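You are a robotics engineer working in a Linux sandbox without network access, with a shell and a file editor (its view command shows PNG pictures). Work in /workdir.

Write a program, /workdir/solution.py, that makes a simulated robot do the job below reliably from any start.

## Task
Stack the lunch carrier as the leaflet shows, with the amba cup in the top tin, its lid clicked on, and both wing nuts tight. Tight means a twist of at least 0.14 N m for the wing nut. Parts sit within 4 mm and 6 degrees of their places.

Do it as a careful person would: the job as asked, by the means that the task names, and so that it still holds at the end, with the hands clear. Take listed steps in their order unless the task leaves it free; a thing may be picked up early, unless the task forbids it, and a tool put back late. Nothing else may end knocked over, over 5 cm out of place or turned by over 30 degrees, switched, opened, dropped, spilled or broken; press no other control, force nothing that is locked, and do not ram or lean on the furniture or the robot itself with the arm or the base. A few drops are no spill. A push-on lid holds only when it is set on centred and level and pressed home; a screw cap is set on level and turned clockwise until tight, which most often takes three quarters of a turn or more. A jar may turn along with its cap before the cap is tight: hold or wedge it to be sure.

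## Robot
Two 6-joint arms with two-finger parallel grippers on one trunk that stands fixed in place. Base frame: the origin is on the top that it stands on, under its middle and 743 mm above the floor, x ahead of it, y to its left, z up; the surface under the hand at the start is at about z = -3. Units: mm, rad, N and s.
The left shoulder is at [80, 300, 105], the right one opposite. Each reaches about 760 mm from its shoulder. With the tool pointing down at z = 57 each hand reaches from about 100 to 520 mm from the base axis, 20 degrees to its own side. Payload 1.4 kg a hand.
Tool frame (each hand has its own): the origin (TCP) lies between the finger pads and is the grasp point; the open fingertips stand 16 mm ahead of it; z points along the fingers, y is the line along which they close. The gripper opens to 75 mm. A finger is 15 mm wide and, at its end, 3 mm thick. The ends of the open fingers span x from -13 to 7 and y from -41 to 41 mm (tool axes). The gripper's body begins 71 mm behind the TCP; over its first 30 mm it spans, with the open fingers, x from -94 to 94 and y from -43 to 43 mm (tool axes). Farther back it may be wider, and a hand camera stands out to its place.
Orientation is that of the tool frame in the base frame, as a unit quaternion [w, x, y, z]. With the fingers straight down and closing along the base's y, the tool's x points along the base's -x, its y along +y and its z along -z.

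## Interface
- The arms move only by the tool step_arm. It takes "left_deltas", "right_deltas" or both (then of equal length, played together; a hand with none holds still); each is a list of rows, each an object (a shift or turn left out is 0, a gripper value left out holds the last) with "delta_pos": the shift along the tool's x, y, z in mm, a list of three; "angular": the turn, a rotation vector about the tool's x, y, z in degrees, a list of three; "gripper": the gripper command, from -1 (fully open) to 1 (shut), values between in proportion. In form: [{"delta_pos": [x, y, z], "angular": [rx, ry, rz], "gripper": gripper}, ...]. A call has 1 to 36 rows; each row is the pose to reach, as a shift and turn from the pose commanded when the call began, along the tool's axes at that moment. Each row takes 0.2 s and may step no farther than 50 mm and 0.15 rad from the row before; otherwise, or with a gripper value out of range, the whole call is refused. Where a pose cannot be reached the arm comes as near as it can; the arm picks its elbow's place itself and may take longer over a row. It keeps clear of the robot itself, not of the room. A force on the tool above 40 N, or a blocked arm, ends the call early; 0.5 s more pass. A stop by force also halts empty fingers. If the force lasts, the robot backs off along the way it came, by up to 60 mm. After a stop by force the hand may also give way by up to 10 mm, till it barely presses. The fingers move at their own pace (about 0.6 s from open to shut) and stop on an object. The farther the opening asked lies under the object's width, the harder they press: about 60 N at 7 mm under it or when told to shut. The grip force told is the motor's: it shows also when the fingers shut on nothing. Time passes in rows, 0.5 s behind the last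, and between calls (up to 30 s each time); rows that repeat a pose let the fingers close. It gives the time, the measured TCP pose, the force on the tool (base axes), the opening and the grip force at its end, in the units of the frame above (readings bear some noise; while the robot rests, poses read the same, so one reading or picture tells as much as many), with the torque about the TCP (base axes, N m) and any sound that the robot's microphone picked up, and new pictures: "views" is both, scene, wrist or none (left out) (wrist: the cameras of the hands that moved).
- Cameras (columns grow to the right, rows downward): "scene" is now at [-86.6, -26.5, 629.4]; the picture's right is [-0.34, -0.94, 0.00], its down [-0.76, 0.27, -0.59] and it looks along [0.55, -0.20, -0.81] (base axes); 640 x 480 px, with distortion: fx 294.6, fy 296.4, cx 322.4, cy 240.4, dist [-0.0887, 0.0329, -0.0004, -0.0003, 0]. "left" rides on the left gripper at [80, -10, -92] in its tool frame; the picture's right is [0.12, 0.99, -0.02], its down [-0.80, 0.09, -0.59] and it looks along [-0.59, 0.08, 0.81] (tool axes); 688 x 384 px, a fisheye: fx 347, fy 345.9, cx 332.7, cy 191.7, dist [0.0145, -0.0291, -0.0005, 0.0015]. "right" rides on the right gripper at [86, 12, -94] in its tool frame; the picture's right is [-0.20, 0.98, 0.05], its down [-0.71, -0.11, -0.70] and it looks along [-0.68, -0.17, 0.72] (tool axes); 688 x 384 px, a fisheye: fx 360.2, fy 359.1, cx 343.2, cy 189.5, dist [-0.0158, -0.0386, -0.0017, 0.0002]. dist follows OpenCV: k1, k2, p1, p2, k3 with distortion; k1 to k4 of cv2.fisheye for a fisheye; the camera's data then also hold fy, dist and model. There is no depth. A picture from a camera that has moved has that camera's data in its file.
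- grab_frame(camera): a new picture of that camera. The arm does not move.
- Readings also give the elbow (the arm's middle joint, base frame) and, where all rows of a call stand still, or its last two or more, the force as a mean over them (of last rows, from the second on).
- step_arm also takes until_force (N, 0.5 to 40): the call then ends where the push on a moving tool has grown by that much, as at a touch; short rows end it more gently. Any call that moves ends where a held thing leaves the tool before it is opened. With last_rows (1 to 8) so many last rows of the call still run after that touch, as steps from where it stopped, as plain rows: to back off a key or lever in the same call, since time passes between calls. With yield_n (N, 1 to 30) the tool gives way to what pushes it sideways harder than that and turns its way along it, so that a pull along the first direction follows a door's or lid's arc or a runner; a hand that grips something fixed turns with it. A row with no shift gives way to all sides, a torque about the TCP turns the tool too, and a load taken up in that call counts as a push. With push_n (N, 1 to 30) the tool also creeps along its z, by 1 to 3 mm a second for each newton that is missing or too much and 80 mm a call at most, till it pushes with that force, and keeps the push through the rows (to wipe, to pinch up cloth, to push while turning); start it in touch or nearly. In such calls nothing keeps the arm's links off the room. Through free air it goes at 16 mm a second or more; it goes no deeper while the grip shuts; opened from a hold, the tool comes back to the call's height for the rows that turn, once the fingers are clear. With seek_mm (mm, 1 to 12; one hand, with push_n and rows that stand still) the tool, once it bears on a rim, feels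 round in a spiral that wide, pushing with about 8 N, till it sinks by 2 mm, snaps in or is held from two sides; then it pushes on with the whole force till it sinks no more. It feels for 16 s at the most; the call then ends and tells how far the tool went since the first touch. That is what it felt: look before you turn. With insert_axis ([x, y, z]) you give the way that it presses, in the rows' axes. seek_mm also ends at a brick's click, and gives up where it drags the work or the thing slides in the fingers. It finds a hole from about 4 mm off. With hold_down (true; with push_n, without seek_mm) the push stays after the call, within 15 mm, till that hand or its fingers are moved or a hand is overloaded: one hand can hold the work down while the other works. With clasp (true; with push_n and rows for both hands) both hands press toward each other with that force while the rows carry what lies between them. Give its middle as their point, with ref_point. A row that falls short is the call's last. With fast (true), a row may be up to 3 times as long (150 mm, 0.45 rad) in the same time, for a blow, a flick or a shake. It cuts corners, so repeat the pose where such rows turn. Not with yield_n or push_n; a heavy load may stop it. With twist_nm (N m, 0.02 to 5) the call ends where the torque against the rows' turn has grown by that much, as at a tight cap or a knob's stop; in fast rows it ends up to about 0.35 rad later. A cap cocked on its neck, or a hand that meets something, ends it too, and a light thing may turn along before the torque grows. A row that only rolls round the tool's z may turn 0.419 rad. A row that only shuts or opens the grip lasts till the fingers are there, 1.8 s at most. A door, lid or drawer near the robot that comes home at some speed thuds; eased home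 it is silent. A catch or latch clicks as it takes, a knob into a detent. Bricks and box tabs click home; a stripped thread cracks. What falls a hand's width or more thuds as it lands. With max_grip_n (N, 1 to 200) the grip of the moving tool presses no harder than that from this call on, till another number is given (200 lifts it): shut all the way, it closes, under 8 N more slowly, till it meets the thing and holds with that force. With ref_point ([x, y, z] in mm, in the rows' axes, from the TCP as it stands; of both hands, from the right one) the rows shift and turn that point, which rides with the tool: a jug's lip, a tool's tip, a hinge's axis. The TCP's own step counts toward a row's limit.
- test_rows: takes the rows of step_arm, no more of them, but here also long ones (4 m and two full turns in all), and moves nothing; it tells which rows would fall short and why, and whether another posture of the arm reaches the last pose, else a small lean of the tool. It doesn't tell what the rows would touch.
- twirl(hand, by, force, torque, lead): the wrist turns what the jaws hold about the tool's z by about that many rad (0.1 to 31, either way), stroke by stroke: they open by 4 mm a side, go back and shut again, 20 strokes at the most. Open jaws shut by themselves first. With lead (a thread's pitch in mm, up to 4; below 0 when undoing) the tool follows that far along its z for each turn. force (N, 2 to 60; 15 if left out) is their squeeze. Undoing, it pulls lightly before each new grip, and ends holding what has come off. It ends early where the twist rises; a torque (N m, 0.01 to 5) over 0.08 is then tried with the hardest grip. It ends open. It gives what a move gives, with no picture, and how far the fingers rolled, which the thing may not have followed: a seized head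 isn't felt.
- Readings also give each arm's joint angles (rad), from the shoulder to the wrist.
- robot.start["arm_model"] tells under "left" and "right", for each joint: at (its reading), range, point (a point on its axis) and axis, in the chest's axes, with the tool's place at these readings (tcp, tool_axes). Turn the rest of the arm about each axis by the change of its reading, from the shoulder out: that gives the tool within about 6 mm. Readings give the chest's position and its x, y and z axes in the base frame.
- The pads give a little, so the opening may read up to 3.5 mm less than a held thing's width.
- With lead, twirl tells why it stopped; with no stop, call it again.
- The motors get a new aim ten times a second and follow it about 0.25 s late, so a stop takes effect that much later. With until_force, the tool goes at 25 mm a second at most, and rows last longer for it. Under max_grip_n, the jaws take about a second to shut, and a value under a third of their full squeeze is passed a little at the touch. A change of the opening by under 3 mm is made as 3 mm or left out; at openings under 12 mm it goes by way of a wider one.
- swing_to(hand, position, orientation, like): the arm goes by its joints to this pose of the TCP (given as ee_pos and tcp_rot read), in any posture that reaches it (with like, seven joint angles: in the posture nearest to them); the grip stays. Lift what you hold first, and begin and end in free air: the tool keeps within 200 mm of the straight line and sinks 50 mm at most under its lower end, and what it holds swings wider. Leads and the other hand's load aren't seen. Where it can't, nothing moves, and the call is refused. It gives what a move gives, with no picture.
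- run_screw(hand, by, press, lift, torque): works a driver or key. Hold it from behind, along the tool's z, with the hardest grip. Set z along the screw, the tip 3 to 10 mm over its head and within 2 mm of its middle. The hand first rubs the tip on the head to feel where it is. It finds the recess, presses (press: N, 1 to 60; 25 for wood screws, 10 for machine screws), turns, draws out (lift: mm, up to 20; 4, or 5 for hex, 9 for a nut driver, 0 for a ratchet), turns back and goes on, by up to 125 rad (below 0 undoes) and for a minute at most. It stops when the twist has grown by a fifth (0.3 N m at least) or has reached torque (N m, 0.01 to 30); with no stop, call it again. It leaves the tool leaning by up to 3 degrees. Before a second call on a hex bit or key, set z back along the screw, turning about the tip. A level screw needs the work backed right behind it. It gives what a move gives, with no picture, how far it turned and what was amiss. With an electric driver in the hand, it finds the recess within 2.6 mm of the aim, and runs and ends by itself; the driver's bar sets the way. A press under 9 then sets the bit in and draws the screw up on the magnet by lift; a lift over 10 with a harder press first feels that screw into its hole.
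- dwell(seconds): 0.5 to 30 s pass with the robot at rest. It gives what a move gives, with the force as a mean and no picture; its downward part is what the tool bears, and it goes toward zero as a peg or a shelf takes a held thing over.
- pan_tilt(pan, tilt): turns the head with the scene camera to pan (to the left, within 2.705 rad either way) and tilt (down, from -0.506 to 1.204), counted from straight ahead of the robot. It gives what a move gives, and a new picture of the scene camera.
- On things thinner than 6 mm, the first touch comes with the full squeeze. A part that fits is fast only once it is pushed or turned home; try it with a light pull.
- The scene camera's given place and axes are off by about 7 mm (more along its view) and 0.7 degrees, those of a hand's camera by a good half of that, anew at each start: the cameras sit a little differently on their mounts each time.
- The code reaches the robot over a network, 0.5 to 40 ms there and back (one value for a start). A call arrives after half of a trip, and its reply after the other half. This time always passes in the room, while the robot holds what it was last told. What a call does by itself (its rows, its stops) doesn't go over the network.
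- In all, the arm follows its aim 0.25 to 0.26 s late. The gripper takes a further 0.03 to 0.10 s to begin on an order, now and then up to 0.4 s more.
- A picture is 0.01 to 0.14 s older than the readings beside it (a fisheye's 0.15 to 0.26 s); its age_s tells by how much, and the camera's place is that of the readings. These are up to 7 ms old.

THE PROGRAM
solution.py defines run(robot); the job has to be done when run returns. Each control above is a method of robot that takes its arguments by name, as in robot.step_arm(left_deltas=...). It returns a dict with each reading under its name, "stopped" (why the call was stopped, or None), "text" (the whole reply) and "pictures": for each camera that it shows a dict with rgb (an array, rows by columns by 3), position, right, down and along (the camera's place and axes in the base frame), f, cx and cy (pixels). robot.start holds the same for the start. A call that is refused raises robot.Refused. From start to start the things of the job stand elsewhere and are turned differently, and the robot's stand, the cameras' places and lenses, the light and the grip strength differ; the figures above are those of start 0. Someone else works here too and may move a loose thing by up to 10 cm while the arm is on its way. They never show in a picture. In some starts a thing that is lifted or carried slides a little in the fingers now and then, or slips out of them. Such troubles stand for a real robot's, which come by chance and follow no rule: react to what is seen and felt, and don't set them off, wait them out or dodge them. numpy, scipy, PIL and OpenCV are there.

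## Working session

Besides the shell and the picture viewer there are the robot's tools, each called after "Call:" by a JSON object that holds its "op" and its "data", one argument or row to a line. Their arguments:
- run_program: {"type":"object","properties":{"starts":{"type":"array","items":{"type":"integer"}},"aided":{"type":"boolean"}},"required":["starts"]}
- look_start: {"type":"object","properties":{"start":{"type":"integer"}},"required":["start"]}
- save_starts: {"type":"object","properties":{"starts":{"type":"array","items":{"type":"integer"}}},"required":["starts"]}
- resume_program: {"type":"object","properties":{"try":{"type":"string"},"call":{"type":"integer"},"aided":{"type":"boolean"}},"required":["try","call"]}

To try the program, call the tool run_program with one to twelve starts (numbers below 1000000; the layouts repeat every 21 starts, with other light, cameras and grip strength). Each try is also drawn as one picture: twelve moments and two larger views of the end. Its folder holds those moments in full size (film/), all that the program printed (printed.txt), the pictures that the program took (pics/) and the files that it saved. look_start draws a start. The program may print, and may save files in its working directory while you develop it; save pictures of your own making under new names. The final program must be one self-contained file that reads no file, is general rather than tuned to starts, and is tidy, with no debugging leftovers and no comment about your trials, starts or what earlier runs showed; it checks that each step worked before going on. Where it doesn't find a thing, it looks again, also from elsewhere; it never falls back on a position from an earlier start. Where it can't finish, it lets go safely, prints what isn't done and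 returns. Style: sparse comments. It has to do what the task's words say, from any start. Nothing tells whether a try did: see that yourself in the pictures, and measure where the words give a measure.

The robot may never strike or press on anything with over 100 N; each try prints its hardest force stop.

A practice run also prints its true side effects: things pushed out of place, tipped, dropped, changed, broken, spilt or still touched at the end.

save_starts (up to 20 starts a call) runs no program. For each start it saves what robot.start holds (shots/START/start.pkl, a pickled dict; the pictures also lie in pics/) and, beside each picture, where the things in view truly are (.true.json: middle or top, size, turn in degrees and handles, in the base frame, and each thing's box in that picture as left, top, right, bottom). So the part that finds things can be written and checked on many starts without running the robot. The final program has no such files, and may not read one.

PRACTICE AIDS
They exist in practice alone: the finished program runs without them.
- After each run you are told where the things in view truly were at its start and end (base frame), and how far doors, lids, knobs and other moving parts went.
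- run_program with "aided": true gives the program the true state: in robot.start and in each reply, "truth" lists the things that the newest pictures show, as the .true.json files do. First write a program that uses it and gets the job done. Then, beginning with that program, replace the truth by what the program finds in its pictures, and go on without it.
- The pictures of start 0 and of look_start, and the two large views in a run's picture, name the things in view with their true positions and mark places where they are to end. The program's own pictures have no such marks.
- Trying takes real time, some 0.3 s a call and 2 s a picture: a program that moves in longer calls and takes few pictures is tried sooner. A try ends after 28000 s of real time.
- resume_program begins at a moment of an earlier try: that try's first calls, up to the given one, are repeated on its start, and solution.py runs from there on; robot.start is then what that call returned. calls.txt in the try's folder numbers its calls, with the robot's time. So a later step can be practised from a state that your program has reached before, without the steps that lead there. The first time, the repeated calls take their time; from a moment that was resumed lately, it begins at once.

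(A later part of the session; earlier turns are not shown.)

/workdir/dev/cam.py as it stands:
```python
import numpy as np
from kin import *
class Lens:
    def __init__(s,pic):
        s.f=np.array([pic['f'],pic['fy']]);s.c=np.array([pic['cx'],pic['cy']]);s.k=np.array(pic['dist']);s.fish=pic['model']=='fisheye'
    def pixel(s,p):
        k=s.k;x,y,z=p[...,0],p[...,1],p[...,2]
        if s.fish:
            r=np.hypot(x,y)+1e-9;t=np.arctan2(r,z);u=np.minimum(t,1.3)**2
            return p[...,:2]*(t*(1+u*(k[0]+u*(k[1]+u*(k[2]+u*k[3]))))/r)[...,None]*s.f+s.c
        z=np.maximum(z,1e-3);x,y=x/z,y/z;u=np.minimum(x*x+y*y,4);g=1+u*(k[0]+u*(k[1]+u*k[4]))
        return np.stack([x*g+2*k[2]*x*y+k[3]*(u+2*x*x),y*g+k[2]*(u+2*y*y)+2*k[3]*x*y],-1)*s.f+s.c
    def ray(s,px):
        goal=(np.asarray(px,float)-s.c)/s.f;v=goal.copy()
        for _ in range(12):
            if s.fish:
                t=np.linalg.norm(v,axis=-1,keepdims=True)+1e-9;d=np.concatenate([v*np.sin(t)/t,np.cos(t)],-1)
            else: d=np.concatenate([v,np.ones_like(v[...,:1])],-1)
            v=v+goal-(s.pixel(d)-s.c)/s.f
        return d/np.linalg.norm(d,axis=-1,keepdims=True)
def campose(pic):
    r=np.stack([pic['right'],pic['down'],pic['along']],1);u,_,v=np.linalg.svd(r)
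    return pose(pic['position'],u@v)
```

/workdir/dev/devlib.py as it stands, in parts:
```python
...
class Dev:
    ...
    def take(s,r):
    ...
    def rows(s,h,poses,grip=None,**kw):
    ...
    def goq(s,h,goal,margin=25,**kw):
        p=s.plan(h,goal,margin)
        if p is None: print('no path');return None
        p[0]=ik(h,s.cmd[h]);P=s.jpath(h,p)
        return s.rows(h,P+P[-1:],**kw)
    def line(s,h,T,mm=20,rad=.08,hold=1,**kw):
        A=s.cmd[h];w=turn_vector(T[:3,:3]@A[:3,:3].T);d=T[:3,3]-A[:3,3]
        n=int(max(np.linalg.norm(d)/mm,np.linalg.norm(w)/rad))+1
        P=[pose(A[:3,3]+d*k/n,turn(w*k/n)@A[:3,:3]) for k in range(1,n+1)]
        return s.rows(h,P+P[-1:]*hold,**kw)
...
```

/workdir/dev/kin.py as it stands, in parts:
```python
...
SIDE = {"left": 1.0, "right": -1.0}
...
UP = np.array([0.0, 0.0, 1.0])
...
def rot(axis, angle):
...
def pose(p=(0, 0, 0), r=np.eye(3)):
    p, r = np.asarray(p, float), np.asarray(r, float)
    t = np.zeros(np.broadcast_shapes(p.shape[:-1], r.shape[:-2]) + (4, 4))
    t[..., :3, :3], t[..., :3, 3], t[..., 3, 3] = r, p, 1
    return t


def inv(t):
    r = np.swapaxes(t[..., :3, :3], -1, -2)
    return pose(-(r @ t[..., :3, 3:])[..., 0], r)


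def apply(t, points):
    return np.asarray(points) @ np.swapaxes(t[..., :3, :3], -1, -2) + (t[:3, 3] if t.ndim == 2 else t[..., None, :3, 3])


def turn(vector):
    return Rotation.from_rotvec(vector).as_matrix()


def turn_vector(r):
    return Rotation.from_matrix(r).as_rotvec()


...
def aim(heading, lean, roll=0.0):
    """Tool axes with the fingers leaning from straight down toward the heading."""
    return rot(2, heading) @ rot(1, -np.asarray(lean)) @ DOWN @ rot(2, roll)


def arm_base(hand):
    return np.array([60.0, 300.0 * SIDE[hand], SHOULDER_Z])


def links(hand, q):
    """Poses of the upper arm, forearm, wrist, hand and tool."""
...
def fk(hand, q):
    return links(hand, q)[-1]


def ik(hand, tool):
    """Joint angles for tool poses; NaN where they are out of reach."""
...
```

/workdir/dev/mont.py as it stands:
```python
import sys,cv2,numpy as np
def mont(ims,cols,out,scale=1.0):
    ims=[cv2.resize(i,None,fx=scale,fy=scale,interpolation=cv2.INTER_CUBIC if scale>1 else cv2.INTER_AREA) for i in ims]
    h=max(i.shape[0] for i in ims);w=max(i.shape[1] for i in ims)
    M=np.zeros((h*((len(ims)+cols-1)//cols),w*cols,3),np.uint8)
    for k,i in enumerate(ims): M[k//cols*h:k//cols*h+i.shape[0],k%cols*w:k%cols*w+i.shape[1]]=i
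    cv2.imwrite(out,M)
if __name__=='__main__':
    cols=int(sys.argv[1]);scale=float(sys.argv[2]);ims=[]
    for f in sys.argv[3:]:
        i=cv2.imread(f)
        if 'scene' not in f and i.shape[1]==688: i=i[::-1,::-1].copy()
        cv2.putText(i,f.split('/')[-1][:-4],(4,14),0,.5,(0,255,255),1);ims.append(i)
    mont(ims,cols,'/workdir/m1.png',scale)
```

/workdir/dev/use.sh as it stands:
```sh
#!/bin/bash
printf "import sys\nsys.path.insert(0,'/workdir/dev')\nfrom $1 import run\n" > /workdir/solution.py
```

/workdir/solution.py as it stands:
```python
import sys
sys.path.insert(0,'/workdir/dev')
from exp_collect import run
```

```bash
cd /workdir; cat > dev/armfit.py <<'E'
import sys,pickle
from cam import *
from scipy.optimize import least_squares
np.set_printoptions(precision=1,suppress=True,linewidth=170)
def axes(h,q):
    L=links(h,q);A=np.stack([np.broadcast_to(UP,L[0][...,:3,1].shape),L[0][...,:3,1],L[0][...,:3,1],L[0][...,:3,1],L[3][...,:3,0],L[3][...,:3,2]],-2)
    P=np.stack([np.broadcast_to(arm_base(h),L[0][...,:3,3].shape)]+[L[i][...,:3,3] for i in(0,1,2,3,3)],-2)
    return L,A,P
def grav(h,q):
    L,A,P=axes(h,q);tau=np.zeros(q.shape)
    for link,last,m,c in((0,1,1.4,(0,0,130)),(1,2,1.0,(120,0,55)),(2,3,.47,(20,0,-55)),(3,4,.4,(0,0,-35)),(4,5,.7,(-35,0,-90))):
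        x=L[link][...,:3,:3]@np.array(c,float)+L[link][...,:3,3]
        t=(np.cross(x[...,None,:]-P,[0,0,-9.81e-3*m])*A).sum(-1);t[...,last+1:]=0;tau+=t
    return tau
def load(run,h,minc=40):
    d=pickle.load(open(run+'/data.pkl','rb'));f=pickle.load(open(run+'/sfm.pkl','rb'));S=d['shots']
    I=[i for i,s in enumerate(S) if s['cam']==h and f['cnt'][i]>minc]
    q=np.array([S[i]['q'][h] for i in I]);cmd=np.array([ik(h,S[i]['cmd'][h]) for i in I])
    M=inv(fk(h,q))@np.array([campose(S[i]['pic']) for i in I])
    return dict(q=q,cmd=cmd,M=M[0],T=f['T'][I],info=np.array([f['info'][i] for i in I]),I=I,Ms=M)
if __name__=='__main__':
  for run in sys.argv[1:]:
    D={h:load(run,h) for h in SIDE}
    def feats(h,use):
        q=D[h]['q'];g=grav(h,q)
        F=dict(c=np.ones_like(q),g=g,sg=np.tanh(g/.05),d=np.clip((D[h]['cmd']-q)/.012,-1,1),lin=q,s=np.sin(q),co=np.cos(q))
        return np.stack([F[u] for u in use],-1)
    for use in(['c'],['c','g'],['c','g','d'],['c','g','sg','d'],['c','g','lin','d'],['c','g','sg','lin','d'],['c','g','sg','s','co','d']):
        F={h:feats(h,use) for h in SIDE};n=6*len(use)+12
        def res(x,raw=False):
            out=[]
            for k,h in enumerate(SIDE):
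                p=x[1+k*n:1+(k+1)*n];dq=(F[h]*p[12:].reshape(6,-1)).sum(-1)*1e-3
                b=pose(arm_base(h));T=b@pose(p[:3],turn(p[3:6]*1e-3))@inv(b)@fk(h,D[h]['q']+dq)@D[h]['M']@pose(p[6:9],turn(p[9:12]*1e-3))
                Tm=D[h]['T'];out.append(np.c_[Tm[:,:3,3]*(1+x[0]*1e-3)-T[:,:3,3],turn_vector(Tm[:,:3,:3]@T[:,:3,:3].transpose(0,2,1))*1e3])
            if raw: return out
            return np.r_[(np.concatenate(out)/[1,1,1,3,3,3]).ravel(),x[0]/20,np.concatenate([x[1+k*n:1+(k+1)*n]/np.r_[[8]*3,[8]*3,[4]*3,[7]*3,[40]*(n-12)] for k in range(2)])]
        s=least_squares(res,np.zeros(1+2*n),loss='soft_l1');o=res(s.x,True)
        print(run,use,'cost %.0f'%s.cost,[(len(r),np.median(np.abs(r),0)*1.48) for r in o])
        if use in (['c','g','sg','d'],['c','g','sg','lin','d']):
            for k in range(2): p=s.x[1+k*n:1+(k+1)*n];print(p[:12],s.x[0].round(1));print(p[12:].reshape(6,-1).T)
E
cd dev; python3 armfit.py ../runs/004_start0 ../runs/004_start5 | sed 's/array//g'
```

```text
../runs/004_start0 ['c'] cost 807 [(29, ([1.5, 1.9, 1.4, 7.1, 9.2, 9.6])), (55, ([ 1.6,  1.6,  1. , 10.2, 10.4, 22.4]))]
../runs/004_start0 ['c', 'g'] cost 648 [(29, ([1.4, 1.9, 1.5, 9. , 4.8, 5.5])), (55, ([ 1.1,  1.5,  1. ,  6. ,  7.6, 17.2]))]
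../runs/004_start0 ['c', 'g', 'd'] cost 366 [(29, ([0.9, 1. , 0.9, 2.9, 5. , 5.8])), (55, ([0.9, 1.3, 0.8, 4.9, 5.5, 6.8]))]
../runs/004_start0 ['c', 'g', 'sg', 'd'] cost 356 [(29, ([1. , 1. , 0.8, 3.3, 3.3, 5.5])), (55, ([0.9, 1.3, 0.7, 4.1, 5.9, 6.6]))]
[ 17.6   0.5   3.5  -8.7 -20.   -0.3  -2.5   1.1   7.3   7.7  -1.6  -1.6] 10.0
[[ -8.1   2.5   9.4  35.3  16.9  79.5]
 [  0.    0.4  -0.7  10.4  53.7  -9. ]
 [ -0.    2.5   9.4  10.9  -4.6   1.4]
 [ -3.6  -0.6  -1.1  -8.8  -4.8 -10.1]]
[  5.   -1.4   2.3  -0.8 -13.   -0.5  -2.1   0.9   7.4   0.5   1.9   2.3] 10.0
[[-12.5  -6.3  -9.7  39.6  21.3  21.7]
 [ -0.    0.5   2.1   9.8  33.8  -9.2]
 [  0.    7.4  -9.7  -2.3  -0.6   6.9]
 [ -5.3  -2.3  -1.   -7.7  -5.1 -12.4]]
../runs/004_start0 ['c', 'g', 'lin', 'd'] cost 347 [(29, ([1.1, 1.1, 1. , 2.9, 3.6, 5.6])), (55, ([0.8, 1.2, 0.8, 4. , 5.5, 5.7]))]
../runs/004_start0 ['c', 'g', 'sg', 'lin', 'd'] cost 338 [(29, ([1.1, 0.9, 0.9, 3. , 3.1, 5. ])), (55, ([0.8, 1.1, 0.7, 3.9, 5.7, 6.7]))]
[ 17.6   0.    3.1 -11.1 -17.7  -0.3  -2.7   1.4   6.3  10.5  -1.3  -1.2] 10.9
[[ -6.   -9.   12.5  28.9  18.3  77.2]
 [ -0.    4.4  -1.8   5.   90.6  -9. ]
 [  0.   -9.   12.5  13.8  -2.2  -7.9]
 [  2.4 -34.6  -5.6  -8.8  23.1  -5.9]
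 [ -3.8   0.1  -0.8  -7.7  -4.5  -9.1]]
[  5.1  -1.8   2.4  -1.4 -12.3  -0.5  -2.1   0.8   7.2  -0.1   2.    2.5] 10.9
[[-12.8  -8.5  -6.6  39.9  21.9  21.1]
 [ -0.    1.2   0.4  10.6   8.5  -7.5]
 [  0.    7.3  -6.6  -2.5  -0.2   2.2]
 [ -0.4  -4.    4.3   1.1 -12.2  -4.7]
 [ -5.   -2.4  -1.5  -7.6  -4.7 -11. ]]
../runs/004_start0 ['c', 'g', 'sg', 's', 'co', 'd'] cost 316 [(29, ([1. , 1. , 0.9, 2.6, 2.8, 4.1])), (55, ([0.9, 1.3, 0.7, 3.2, 5.1, 5.4]))]
../runs/004_start5 ['c'] cost 952 [(49, ([ 1.4,  1.8,  1.6, 13. , 12.4, 13.3])), (34, ([ 1.4,  2.1,  1.6,  8.5,  9.5, 19.1]))]
../runs/004_start5 ['c', 'g'] cost 822 [(49, ([ 1.5,  2. ,  1.1,  9.8, 10. , 13.5])), (34, ([ 1.9,  2. ,  1.4,  6.1,  6.1, 12.4]))]
../runs/004_start5 ['c', 'g', 'd'] cost 474 [(49, ([1.3, 1. , 0.9, 6.1, 5.5, 7.7])), (34, ([1.3, 0.8, 1. , 6.2, 9.9, 8.7]))]
../runs/004_start5 ['c', 'g', 'sg', 'd'] cost 468 [(49, ([1.1, 1.1, 1. , 6.4, 6.1, 7.2])), (34, ([ 1.2,  0.8,  1. ,  5.3, 10.4,  6.6]))]
[-7.9 -1.  -1.1 -1.9 -7.   0.1 -2.6  2.4 -1.2 -0.6  6.4 11.4] -7.4
[[  3.6  -1.6  -5.8 -38.8  -6.8 -27.1]
 [ -0.    0.8   3.    7.5  34.9  14.1]
 [ -0.    1.8  -5.8  -3.5  -3.2   5.8]
 [ -3.4  -0.9   0.3  -6.7 -10.4 -16. ]]
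[-3.4 -1.   0.6 -4.3 -3.5  0.1 -0.4  2.3  4.7 -6.   3.5  3.7] -7.4
[[  2.8  -2.2  12.8 -28.2  -8.    0.4]
 [ -0.    1.1  -4.3  14.5  15.3  -8.7]
 [  0.   -2.2  12.8   4.5   0.5   8.3]
 [ -2.9  -1.9   0.   -8.6  -6.4 -18. ]]
../runs/004_start5 ['c', 'g', 'lin', 'd'] cost 456 [(49, ([1.1, 1. , 0.9, 7.2, 6.1, 7.3])), (34, ([ 1.4,  0.8,  0.9,  5.4, 10.3,  6.3]))]
../runs/004_start5 ['c', 'g', 'sg', 'lin', 'd'] cost 450 [(49, ([1. , 1. , 1. , 6.2, 5.6, 6.8])), (34, ([ 1.3,  0.8,  0.9,  5.8, 10.2,  6.7]))]
[-7.7 -1.1 -1.9 -1.3 -6.1  0.2 -2.6  2.3 -1.  -2.6  5.8 11.2] -7.2
[[  4.1  -0.2  -5.3 -35.4  -6.2 -26.3]
 [  0.    0.6   2.1   5.3 -27.   12.7]
 [  0.    0.8  -5.3  -3.6  -5.3   4.6]
 [  1.4   0.7  -0.3  -5.  -35.6  -2.1]
 [ -3.5  -0.7   0.   -6.9 -10.2 -15. ]]
[-3.2 -1.   0.9 -4.9 -3.5  0.1 -0.5  2.3  4.5 -5.6  3.2  3.5] -7.2
[[  2.   -4.9  16.3 -29.5  -6.8   0.9]
 [  0.    2.1  -5.3  16.9   7.8  -6. ]
 [ -0.   -4.8  16.3   3.7  -0.1   1.4]
 [  0.8  -6.9   1.2   3.3  -4.7  -4.8]
 [ -2.3  -1.9  -0.   -9.1  -6.5 -16.7]]
../runs/004_start5 ['c', 'g', 'sg', 's', 'co', 'd'] cost 442 [(49, ([1. , 1.1, 0.9, 7.2, 5.5, 5.6])), (34, ([1.3, 0.8, 0.8, 6.9, 9.5, 6.4]))]
```

```bash
cd /workdir/dev; cat > /tmp/sz.py <<'E'
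import json,numpy as np
from scipy.optimize import linprog
names=['carrier frame','red stew tin','amba cup','steel carrier lid','carrier handle','yellow cup lid','wing nut','peg block']
M=[]
for s in range(21):
    T={t['name']:t for t in json.load(open(f'/workdir/shots/{s}/pics/000_scene.true.json'))['things']}
    M.append(sum([T[n]['size'] for n in names],[]))
M=np.array(M);sc=M[:,:15].sum(1)/M[0,:15].sum()
for _ in range(20):
    lo=((M-.5)/sc[:,None]).max(0);hi=((M+.5)/sc[:,None]).min(0);d=(lo+hi)/2
    sc=(((M-.5)/d)[:,:15].max(1)+((M+.5)/d)[:,:15].min(1))/2
k=1/np.median(sc);print(sc.round(4))
for i,n in enumerate(names): print(n,lo[3*i:3*i+3].round(2),hi[3*i:3*i+3].round(2))
E
python3 /tmp/sz.py
cat > gauge.py <<'E'
# align the sfm frame with the base frame through the arm model
import sys,pickle
from armfit import *
run=sys.argv[1];D={h:load(run,h) for h in SIDE};f=pickle.load(open(run+'/sfm.pkl','rb'))
F={h:np.stack([np.ones_like(D[h]['q']),grav(h,D[h]['q']),np.clip((D[h]['cmd']-D[h]['q'])/.012,-1,1)],-1) for h in SIDE};n=24
def G(x,T):
    T=T.copy();T[:,:3,3]*=1+x[0]*1e-3;return pose(x[1:4],turn(x[4:7]*1e-3))@T
def res(x,raw=False):
    out=[]
    for k,h in enumerate(SIDE):
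        p=x[7+k*n:7+(k+1)*n];dq=(F[h]*p[6:].reshape(6,-1)).sum(-1)*1e-3
        T=fk(h,D[h]['q']+dq)@D[h]['M']@pose(p[:3],turn(p[3:6]*1e-3));Tm=G(x,D[h]['T'])
        out.append(np.c_[Tm[:,:3,3]-T[:,:3,3],turn_vector(Tm[:,:3,:3]@T[:,:3,:3].transpose(0,2,1))*1e3])
    if raw: return out
    return np.r_[(np.concatenate(out)/[1,1,1,5,5,5]).ravel(),x[7:]/np.tile(np.r_[[4]*3,[7]*3,[40]*18],2)]
s=least_squares(res,np.zeros(7+2*n),loss='soft_l1');print(s.x[:7],[np.median(np.abs(r),0)*1.48 for r in res(s.x,True)])
for k in range(2): print(s.x[7+k*n:13+k*n],s.x[13+k*n:7+(k+1)*n].reshape(6,3).T.ravel())
f['Tg']=G(s.x,f['T']);pickle.dump(f,open(run+'/sfm.pkl','wb'))
E
python3 gauge.py ../runs/004_start0; python3 gauge.py ../runs/004_start5
cat > zoom.py <<'E'
import sys,pickle,cv2
from cam import *
from mont import mont
def zoom(pic,T,c,half,S=440,gamma=.65):
    d=c-T[:3,3];r=np.linalg.norm(d);z=d/r;x=np.cross(z,UP);x/=np.linalg.norm(x);y=np.cross(z,x)
    g=(np.arange(S)-(S-1)/2)*2*half/S;P=c+g[None,:,None]*x+g[:,None,None]*y
    uv=Lens(pic).pixel(apply(inv(T),P)).astype('f4');im=cv2.remap(pic['rgb'],uv[...,0],uv[...,1],cv2.INTER_CUBIC)[...,::-1]
    def to(Q):
        v=Q-T[:3,3];v=v*r/(v@z)[...,None];return np.stack([v@x,v@y],-1)*S/2/half+(S-1)/2
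    return (255*(im/255.)**gamma).astype(np.uint8),to
def views(runs,name,off=(0,0,0),minc=25,key='Tg'):
    out=[]
    for run in runs:
        d=pickle.load(open(run+'/data.pkl','rb'));f=pickle.load(open(run+'/sfm.pkl','rb'))
        for i,s in enumerate(d['shots']):
            if s['cam']=='scene' or f['cnt'][i]<minc: continue
            for t in s['truth']:
                if name in t['name']:
                    c=t['centre']+rot(2,np.radians(t['yaw']))@off;T=f[key][i];v=c-T[:3,3];uv=Lens(s['pic']).pixel(apply(inv(T),c))
                    if 50<uv[0]<640 and 20<uv[1]<365 and (uv[1]<170): out.append((np.linalg.norm(v),np.degrees(np.arcsin(-v[2]/np.linalg.norm(v))),run,i,s['pic'],T,c,t))
    return sorted(out,key=lambda o:o[0])
if __name__=='__main__':
    ims=[]
    for name,off,half,n,emin,emax in eval(sys.argv[1]):
        for r,e,run,i,pic,T,c,t in [v for v in views(['../runs/004_start0','../runs/004_start5'],name,off) if emin<v[1]<emax][:n]:
            im,_=zoom(pic,T,c,half,320);cv2.putText(im,'%s/%d r%d e%d h%d'%(run[-1],i,r,e,half),(2,14),0,.5,(0,255,255),1);ims.append(im)
    mont(ims,6,'/workdir/m1.png')
E
python3 zoom.py "[('tin',(0,0,0),80,4,0,25),('tin',(0,0,0),80,2,60,90),('steel',(0,0,0),64,2,0,30),('handle',(0,0,0),80,2,0,35),('handle',(0,0,0),80,2,50,90),('nut',(0,0,0),20,6,10,90),('frame',(62,0,95),20,3,-20,90),('frame',(0,0,-100),80,1,40,90),('cream',(0,0,0),60,2,45,90)]"
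```

```text
[1.0009 1.0118 0.985  1.0325 1.0233 1.0309 1.0009 1.0462 1.0536 1.0208
 1.0178 1.0273 0.9903 1.0364 1.0085 1.0526 1.0085 1.0149 1.0873 1.0388
 1.0001]
carrier frame [146.5  112.67 207.2 ] [146.64 112.82 207.31]
red stew tin [147.36 105.08  43.18] [147.44 105.24  43.23]
amba cup [39.43 39.43 25.33] [39.46 39.46 25.48]
steel carrier lid [105.08 105.08  28.2 ] [105.24 105.24  28.26]
carrier handle [147.36  90.04  47.79] [147.44  90.16  47.93]
yellow cup lid [46.03 46.03  8.74] [46.07 46.07  9.02]
wing nut [29.97 12.17 17.3 ] [30.05 12.21 17.35]
peg block [103.28  41.33  20.55] [103.3   41.37  20.69]
[  6.5 -11.9  -0.6  -1.2   1.7  13.9  18.8] [array([1. , 1.2, 1.1, 5.1, 5.9, 6.1]), array([0.8, 1.1, 1. , 5.2, 5.5, 7.2])]
[-2.3  2.6  6.6  8.4 -3.  -2.6] [ 13.4   3.3  41.1  42.   13.3  77.3  -0.   -0.5  -4.2  12.2  34.1  -6.4  -3.9  -1.9  -2.7 -10.   -4.  -10.7]
[-2.   1.2  7.7  0.6  1.7  2.1] [  5.4  -3.7  -7.4  32.9  22.   21.7  -0.    0.8   1.4  10.2  36.2  74.8  -6.1  -2.7  -1.5  -7.7  -4.7 -12.6]
[-6.9  5.   1.6  1.   1.9  6.3 -7.8] [array([1.2, 1.1, 0.9, 7.2, 6.6, 8.4]), array([ 1.3,  0.8,  0.8,  7.5, 10.9,  8.9])]
[-2.6  2.6 -1.4 -0.4  6.9 12.4] [ -3.7   0.  -12.7 -41.9  -7.6 -27.1   0.    0.7   3.1   6.5  20.4  50.5  -4.2  -0.3   0.3  -6.9 -10.8 -16.4]
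[-0.4  2.6  4.5 -6.3  3.3  3.5] [ -4.9  -0.6  19.3 -23.   -9.4   0.7   0.    1.1  -3.5  14.4  16.4  32.5  -3.3  -2.   -0.2  -8.8  -7.4 -19.6]
```

View /workdir/m1.png

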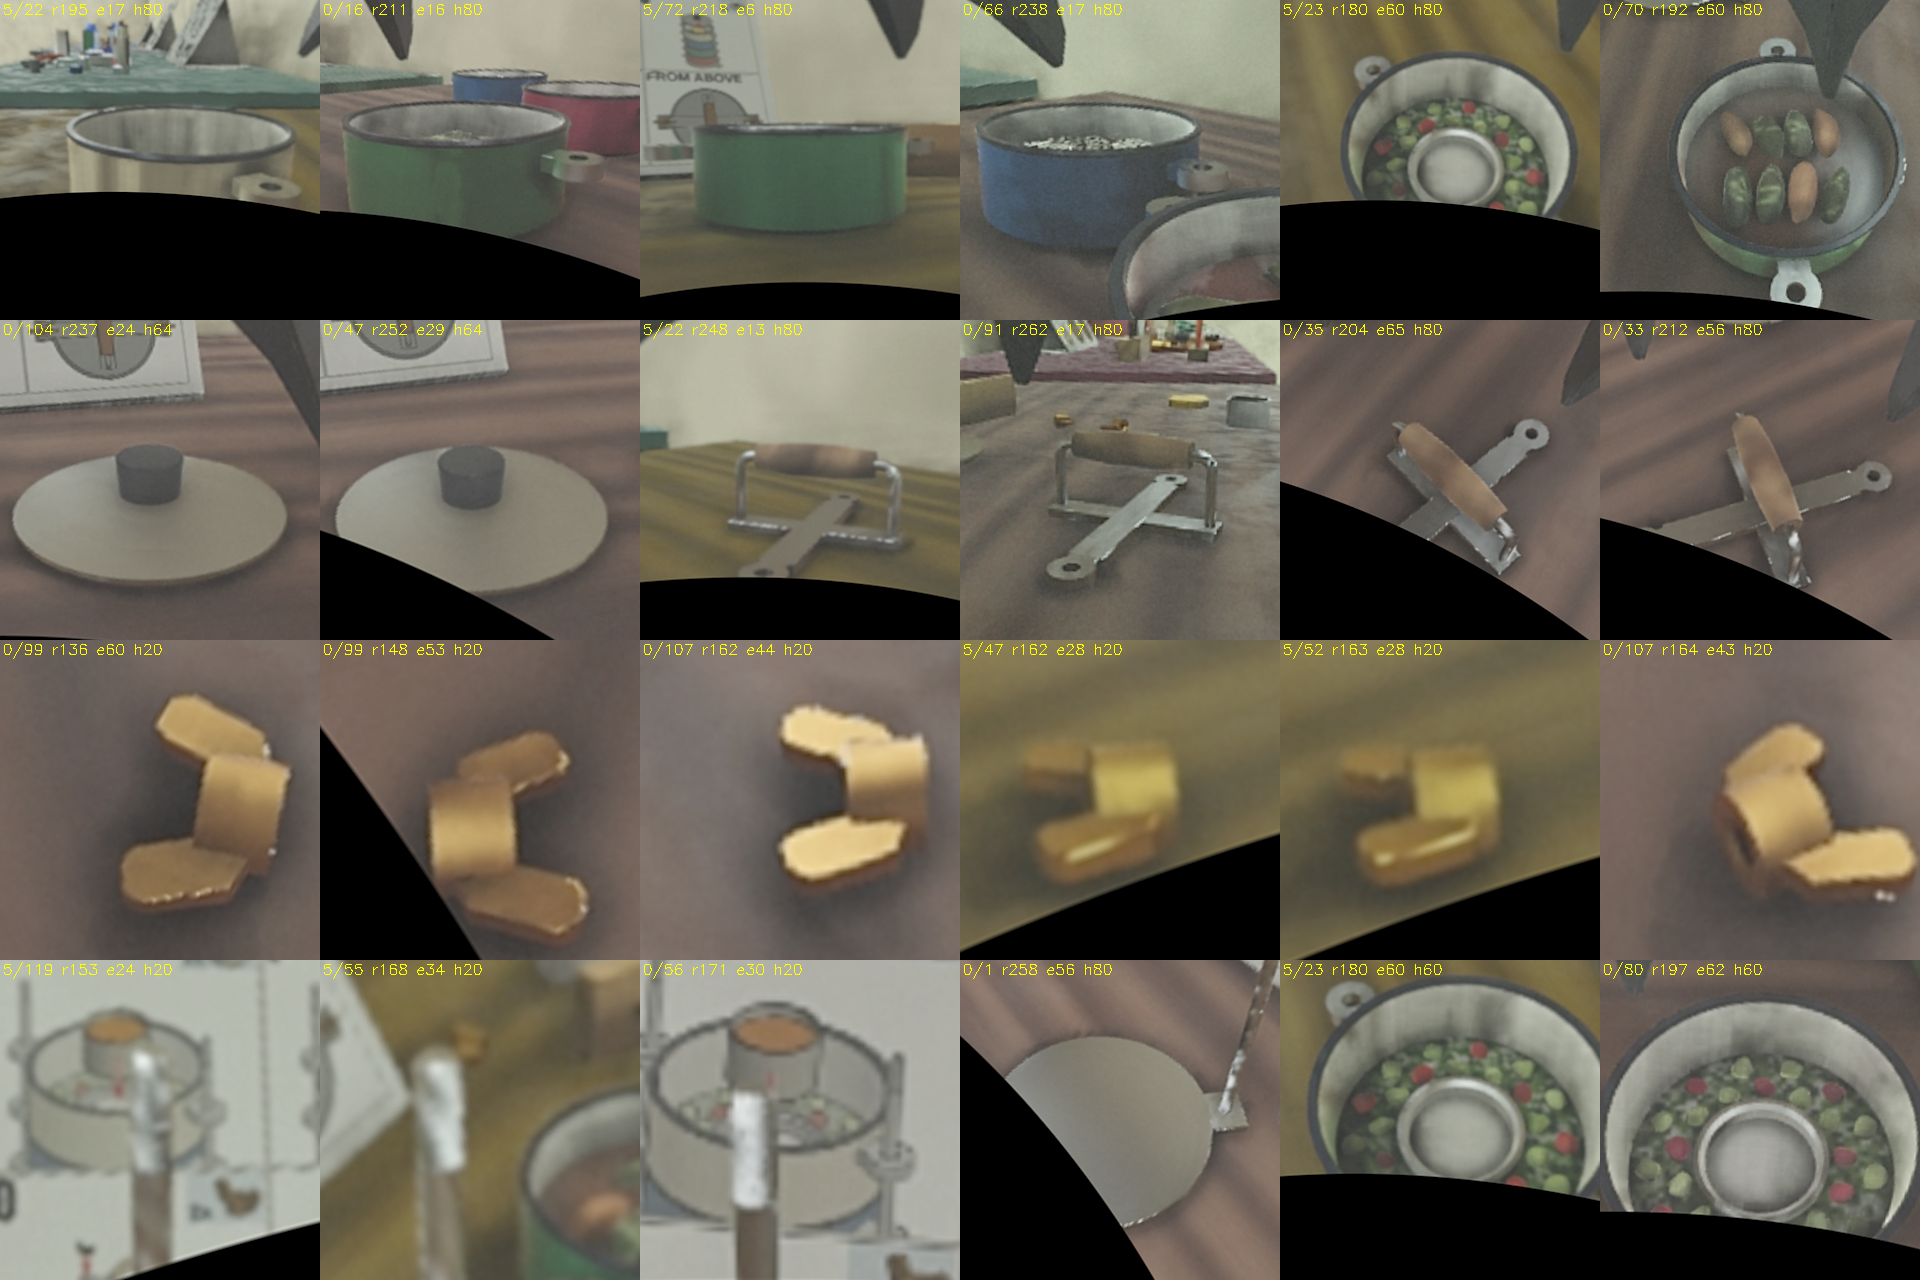

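```bash
cd /workdir; cat > dev/exp_fric.py <<'E'
from devlib import *
def run(robot):
    D=Dev(robot);h='left';out={}
    D.take(robot.pan_tilt(pan=0,tilt=.9))
    q0=ik(h,pose([380,330,240],aim(.1,.6,.2)))
    D.goq(h,q0);t0=time.time()
    def to(q,n=1): D.rows(h,[fk(h,q)]*n);return D.q[h]
    seq=np.r_[np.arange(0,40,4),np.arange(40,-40,-4),np.arange(-40,1,8)]*1e-3
    out['ramp']=[(s,to(q0+s)-q0,D.last[h+'_contact_force']) for s in seq]
    print('time per call',(time.time()-t0)/len(seq))
    out['dwell']=[]
    for t in(.5,2,8): D.take(robot.dwell(seconds=t));out['dwell'].append(D.q[h]-q0)
    out['dither']=[];band=np.array([6,14,18,18,17,17])*1e-3
    for k in range(6):
        q1=q0+np.random.default_rng(k).normal(size=6)*.03
        a=[2,2,-1.7,-1.7,1.5,1.5,-1.3,-1.3,1.15,1.15,-1.05,-1.05,.9,.9,0]
        D.rows(h,[fk(h,q1+x*band) for x in a]);out['dither'].append(D.q[h]-q1)
    out['step']=[];rng=np.random.default_rng(0)
    for k in range(60):
        q=D.q[h];e=rng.normal(size=6)*rng.choice([.003,.008,.02]);e-=.2*(q-q0)
        c=q+e+np.sign(e)*band;to(c,2);out['step'].append((e,c-q,D.q[h]-q))
    pickle.dump(out,open('out.pkl','wb'))
E
dev/use.sh exp_fric
```

```text
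(no output)
```

Call:
{"op": "run_program", "data": {
  "starts": [0],
  "aided": true
}}

```text
start 0: the program crashed; ended at 42 s after 42 calls; force stops 0; side effects: none; picture: runs/005_start0/film.png
truly, at the start (base frame, mm): carrier frame middle [389.0, -166.0, 101.0], turned -27.0 degrees; red stew tin middle [453.0, 50.0, 19.0], turned -103.0 degrees; green dolma tin middle [294.0, 18.0, 19.0], turned -83.0 degrees; blue rice tin middle [502.0, 197.0, 19.0], turned 94.0 degrees; cream salad tin middle [173.0, 193.0, 19.0], turned -84.0 degrees; amba cup middle [149.0, -530.0, 10.0], turned -32.0 degrees; steel carrier lid middle [401.0, -368.0, 11.0], turned 169.0 degrees; carrier handle middle [221.0, -268.0, 21.0], turned -104.0 degrees; yellow cup lid middle [210.0, -634.0, 2.0], turned -6.0 degrees; wing nut middle [268.0, -481.0, 3.0], turned 62.0 degrees; wing nut middle [320.0, -497.0, 3.0], turned -64.0 degrees; peg block middle [418.0, -512.0, 18.0], turned -112.0 degrees; lunch carrier leaflet middle [637.0, -207.0, 132.0], turned -85.0 degrees
truly, at the end (base frame, mm): carrier frame middle [389.0, -166.0, 101.0], turned -27.0 degrees; red stew tin middle [453.0, 50.0, 19.0], turned -103.0 degrees; green dolma tin middle [294.0, 18.0, 19.0], turned -83.0 degrees; blue rice tin middle [502.0, 197.0, 19.0], turned 94.0 degrees; cream salad tin middle [173.0, 193.0, 19.0], turned -84.0 degrees; amba cup middle [149.0, -530.0, 10.0], turned -32.0 degrees; steel carrier lid middle [401.0, -368.0, 11.0], turned 169.0 degrees; carrier handle middle [221.0, -268.0, 21.0], turned -104.0 degrees; yellow cup lid middle [210.0, -634.0, 2.0], turned -6.0 degrees; wing nut middle [268.0, -481.0, 3.0], turned 62.0 degrees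; wing nut middle [320.0, -497.0, 3.0], turned -64.0 degrees; peg block middle [418.0, -512.0, 18.0], turned -112.0 degrees; lunch carrier leaflet middle [637.0, -207.0, 132.0], turned -85.0 degrees
time per call 0.3744898835817973
Traceback (most recent call last):
  File "/workdir/dev/exp_fric.py", line 17, in run
    D.rows(h,[fk(h,q1+x*band) for x in a]);out['dither'].append(D.q[h]-q1)
    ~~~~~~^^^^^^^^^^^^^^^^^^^^^^^^^^^^^^^^
  File "/workdir/dev/devlib.py", line 91, in rows
    r=s.robot.step_arm(**{h+'_deltas':rows},**k)
Refused: row 3 steps farther than a row can; nothing moved
```

```bash
cd /workdir; cat > dev/plot.py <<'E'
import cv2,numpy as np
def panel(series,title='',W=420,H=300,lines=True,xr=None,yr=None):
    im=np.full((H,W,3),255,np.uint8);X=np.concatenate([np.ravel(s[0]) for s in series]);Y=np.concatenate([np.ravel(s[1]) for s in series])
    x0,x1=xr or (X.min(),X.max()+1e-9);y0,y1=yr or (Y.min(),Y.max()+1e-9)
    P=lambda x,y:np.stack([40+(np.asarray(x,float)-x0)/(x1-x0)*(W-50),H-20-(np.asarray(y,float)-y0)/(y1-y0)*(H-40)],-1).astype(np.int32)
    for v in np.linspace(0,1,5):
        x=x0+v*(x1-x0);y=y0+v*(y1-y0);cv2.line(im,P(x,y0),P(x,y1),(220,)*3);cv2.line(im,P(x0,y),P(x1,y),(220,)*3)
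        cv2.putText(im,'%.3g'%x,P(x,y0)+[-15,15],0,.38,(0,0,0));cv2.putText(im,'%.3g'%y,(0,P(x,y)[1]),0,.38,(0,0,0))
    for s,c in zip(series,[(200,0,0),(0,0,220),(0,150,0),(180,0,180),(0,160,200),(0,0,0)]*3):
        p=P(s[0],s[1])
        if lines: cv2.polylines(im,[p],False,c)
        for a in p: cv2.circle(im,a,2,c,-1)
    cv2.putText(im,title,(45,13),0,.45,(0,0,0));return im
E
cat > /tmp/a.py <<'E'
import sys,glob;sys.path.insert(0,'/workdir/dev')
from devlib import *
from plot import *;from mont import mont
o=pickle.load(open(sorted(glob.glob('runs/*/out.pkl'))[-1],'rb'))
print(np.array(o['dwell'])*1e3,'\n',np.array(o['dither'])*1e3)
s=np.array([r[0] for r in o['ramp']])*1e3;q=np.array([r[1] for r in o['ramp']])*1e3
print(np.array([r[2] for r in o['ramp']])[::5])
S=np.array(o['step'])*1e3
mont([panel([(s,q[:,j])],'ramp j%d'%j,300,260) for j in range(6)]+[panel([(S[:,1,j],S[:,2,j])],'step j%d'%j,300,260,False,(-40,40),(-30,30)) for j in range(6)],6,'m1.png')
E
python3 /tmp/a.py
```

```text
Traceback (most recent call last):
  File "/tmp/a.py", line 4, in <module>
    o=pickle.load(open(sorted(glob.glob('runs/*/out.pkl'))[-1],'rb'))
                       ~~~~~~~~~~~~~~~~~~~~~~~~~~~~~~~~~~~^^^^
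IndexError: list index out of range
```

View /workdir/m1.png

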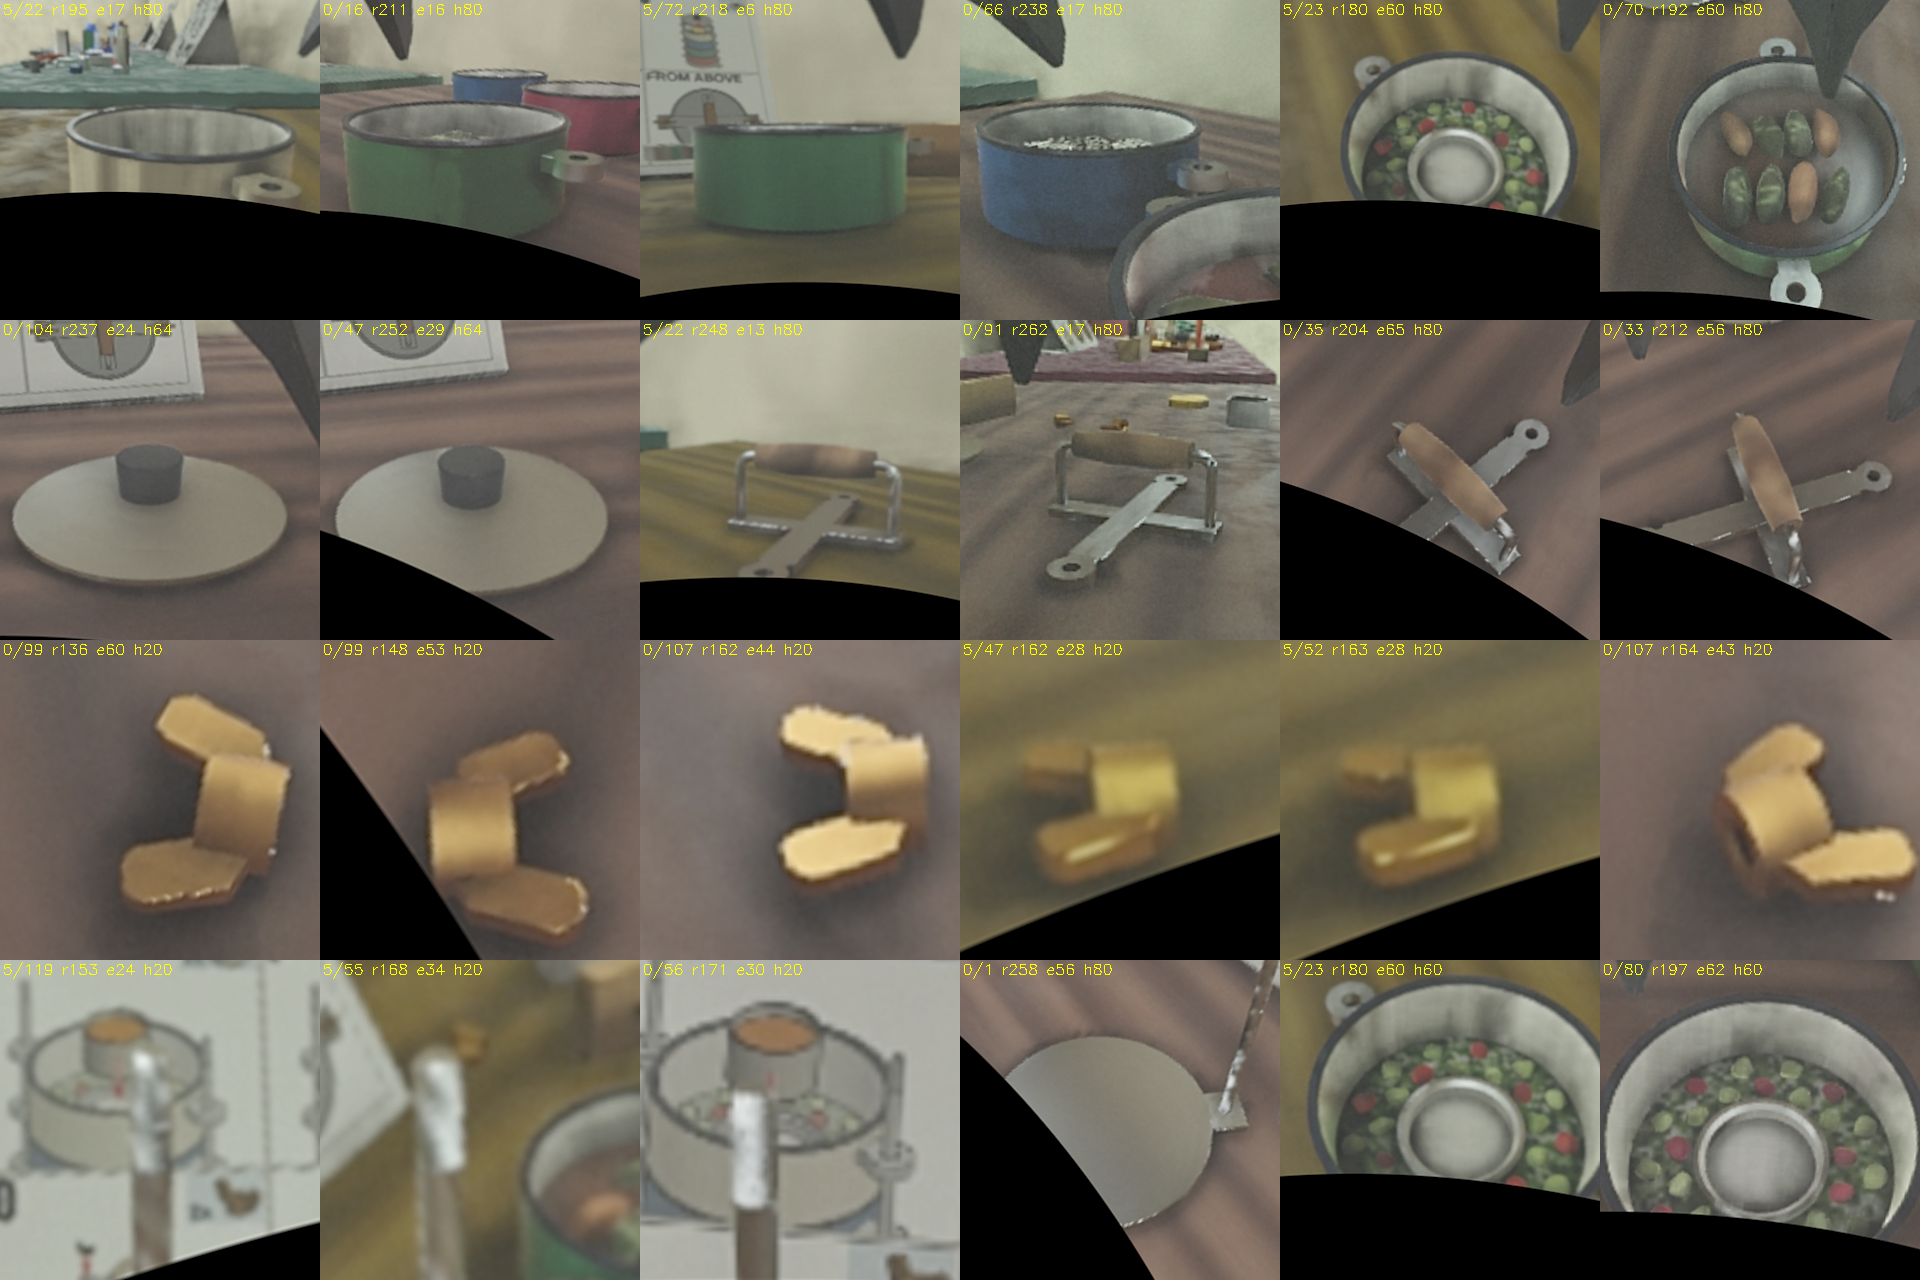

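```bash
cd /workdir; sed -i 's/a=\[2,2,.*/a=[0,1.5,1.5,0,-1.4,-1.4,0,1.25,1.25,0,-1.1,-1.1,0,1,1,0]/; s/normal(size=6)\*.03$/normal(size=6)*.02/; s/rng.choice(\[.003,.008,.02\])/rng.choice([.003,.006,.012])/' dev/exp_fric.py; sed -i 's/out\[.step.\]=\[\];rng/pickle.dump(out,open("out.pkl","wb"));out["step"]=[];rng/; s/c=q+e+np.sign(e)\*band;to(c,2)/c=q+e+np.sign(e)*band;D.rows(h,[fk(h,q),fk(h,c),fk(h,c)])/' dev/exp_fric.py
```

```text
(no output)
```

Call:
{"op": "run_program", "data": {
  "starts": [0],
  "aided": true
}}

```text
start 0: the program ran to its end; ended at 131 s after 107 calls; force stops 0; side effects: none; picture: runs/006_start0/film.png
truly, at the start (base frame, mm): carrier frame middle [389.0, -166.0, 101.0], turned -27.0 degrees; red stew tin middle [453.0, 50.0, 19.0], turned -103.0 degrees; green dolma tin middle [294.0, 18.0, 19.0], turned -83.0 degrees; blue rice tin middle [502.0, 197.0, 19.0], turned 94.0 degrees; cream salad tin middle [173.0, 193.0, 19.0], turned -84.0 degrees; amba cup middle [149.0, -530.0, 10.0], turned -32.0 degrees; steel carrier lid middle [401.0, -368.0, 11.0], turned 169.0 degrees; carrier handle middle [221.0, -268.0, 21.0], turned -104.0 degrees; yellow cup lid middle [210.0, -634.0, 2.0], turned -6.0 degrees; wing nut middle [268.0, -481.0, 3.0], turned 62.0 degrees; wing nut middle [320.0, -497.0, 3.0], turned -64.0 degrees; peg block middle [418.0, -512.0, 18.0], turned -112.0 degrees; lunch carrier leaflet middle [637.0, -207.0, 132.0], turned -85.0 degrees
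truly, at the end (base frame, mm): carrier frame middle [389.0, -166.0, 101.0], turned -27.0 degrees; red stew tin middle [453.0, 50.0, 19.0], turned -103.0 degrees; green dolma tin middle [294.0, 18.0, 19.0], turned -83.0 degrees; blue rice tin middle [502.0, 197.0, 19.0], turned 94.0 degrees; cream salad tin middle [173.0, 193.0, 19.0], turned -84.0 degrees; amba cup middle [149.0, -530.0, 10.0], turned -32.0 degrees; steel carrier lid middle [401.0, -368.0, 11.0], turned 169.0 degrees; carrier handle middle [221.0, -268.0, 21.0], turned -104.0 degrees; yellow cup lid middle [210.0, -634.0, 2.0], turned -6.0 degrees; wing nut middle [268.0, -481.0, 3.0], turned 62.0 degrees; wing nut middle [320.0, -497.0, 3.0], turned -64.0 degrees; peg block middle [418.0, -512.0, 18.0], turned -112.0 degrees; lunch carrier leaflet middle [637.0, -207.0, 132.0], turned -85.0 degrees
time per call 0.3853398296568129
```

```bash
cd /workdir; python3 /tmp/a.py
```

```text
[[ -4.49 -11.65  -7.2  -21.12 -13.87 -14.02]
 [ -4.49 -11.65  -7.2  -21.12 -13.87 -14.02]
 [ -4.49 -11.5   -7.06 -21.1  -13.88 -14.02]] 
 [[ 2.38 -1.4   9.38 -3.28 -1.01  3.94]
 [ 0.06  1.62  6.56 -4.46  3.76  3.11]
 [ 1.82  0.87  8.02 -4.38 -2.33  2.21]
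 [ 0.25 -3.31 10.28 -3.1   5.48  6.2 ]
 [ 1.7  -2.    9.93 -4.01  1.05 -1.96]
 [ 3.12  7.    2.8  -3.63  1.7   1.71]]
[[ 2.6 -0.5  3.5]
 [ 0.3 -1.   2. ]
 [ 0.  -1.1  1.3]
 [ 0.  -0.1 -0.4]
 [-0.4 -0.4 -2.3]
 [ 0.3  1.  -1.6]
 [ 0.2  1.1 -2. ]
 [-1.  -1.1  1.3]]
```

View /workdir/m1.png

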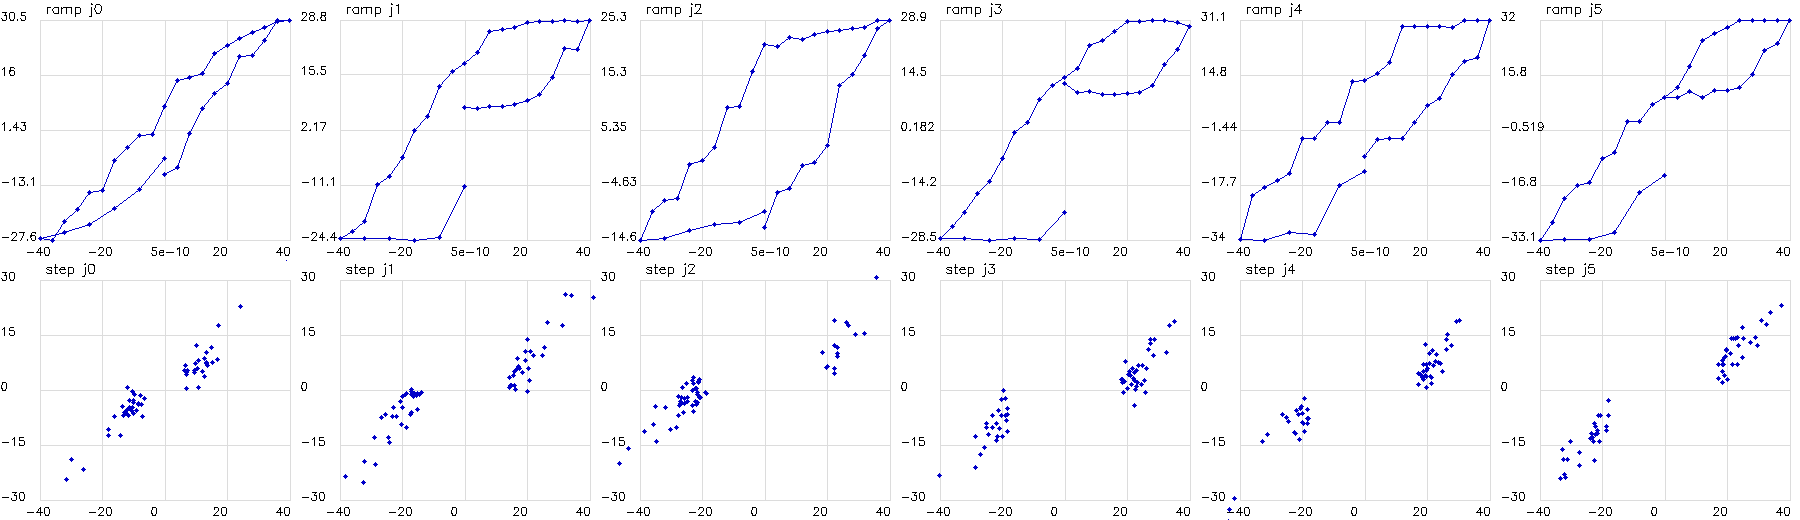

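```bash
cd /workdir; cat > dev/exp_fric.py <<'E'
from devlib import *
np.set_printoptions(precision=1,suppress=True)
def run(robot):
    D=Dev(robot);h='left';out={}
    D.take(robot.pan_tilt(pan=0,tilt=.9))
    q0=ik(h,pose([380,330,240],aim(.1,.6,.2)))
    D.goq(h,q0);sg=np.array([1,1,1,-1,1,1])
    for n,hold in((1,0),(4,0),(16,0),(4,6)):
        E=[]
        for k in range(8):
            D.rows(h,[fk(h,q0-sg*.05)]*3+[fk(h,q0-sg*.05*(1-(i+1)/n)) for i in range(n)]+[fk(h,q0)]*hold);E.append((D.q[h]-q0)*1e3)
        print(n,hold,np.mean(E,0),np.std(E,0))
    for k in range(3): D.rows(h,[fk(h,q0)]);print('hold',(D.q[h]-q0)*1e3)
    R=[]
    for k in range(70): D.rows(h,[fk(h,q0+sg*.001*k)]);R.append((D.q[h]-q0)*1e3*sg)
    out['a']=np.array(R);R=[]
    for k in range(40):
        q1=q0+sg*.002*k;D.rows(h,[fk(h,q1-sg*.05)]*3+[fk(h,q1-sg*.05*(1-(i+1)/4)) for i in range(4)]);R.append((D.q[h]-q1)*1e3*sg)
    out['b']=np.array(R)
    pickle.dump(out,open('out.pkl','wb'))
E
cat > /tmp/a.py <<'E'
import sys,glob;sys.path.insert(0,'/workdir/dev')
from devlib import *
from plot import *;from mont import mont
o=pickle.load(open(sorted(glob.glob('runs/*/out.pkl'))[-1],'rb'))
mont([panel([(np.arange(70),o['a'][:,j]-np.arange(70))],'creep err j%d'%j,300,240) for j in range(6)]+[panel([(np.arange(40)*2,o['b'][:,j])],'approach err j%d'%j,300,240) for j in range(6)],6,'m1.png')
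E
```

```text
(no output)
```

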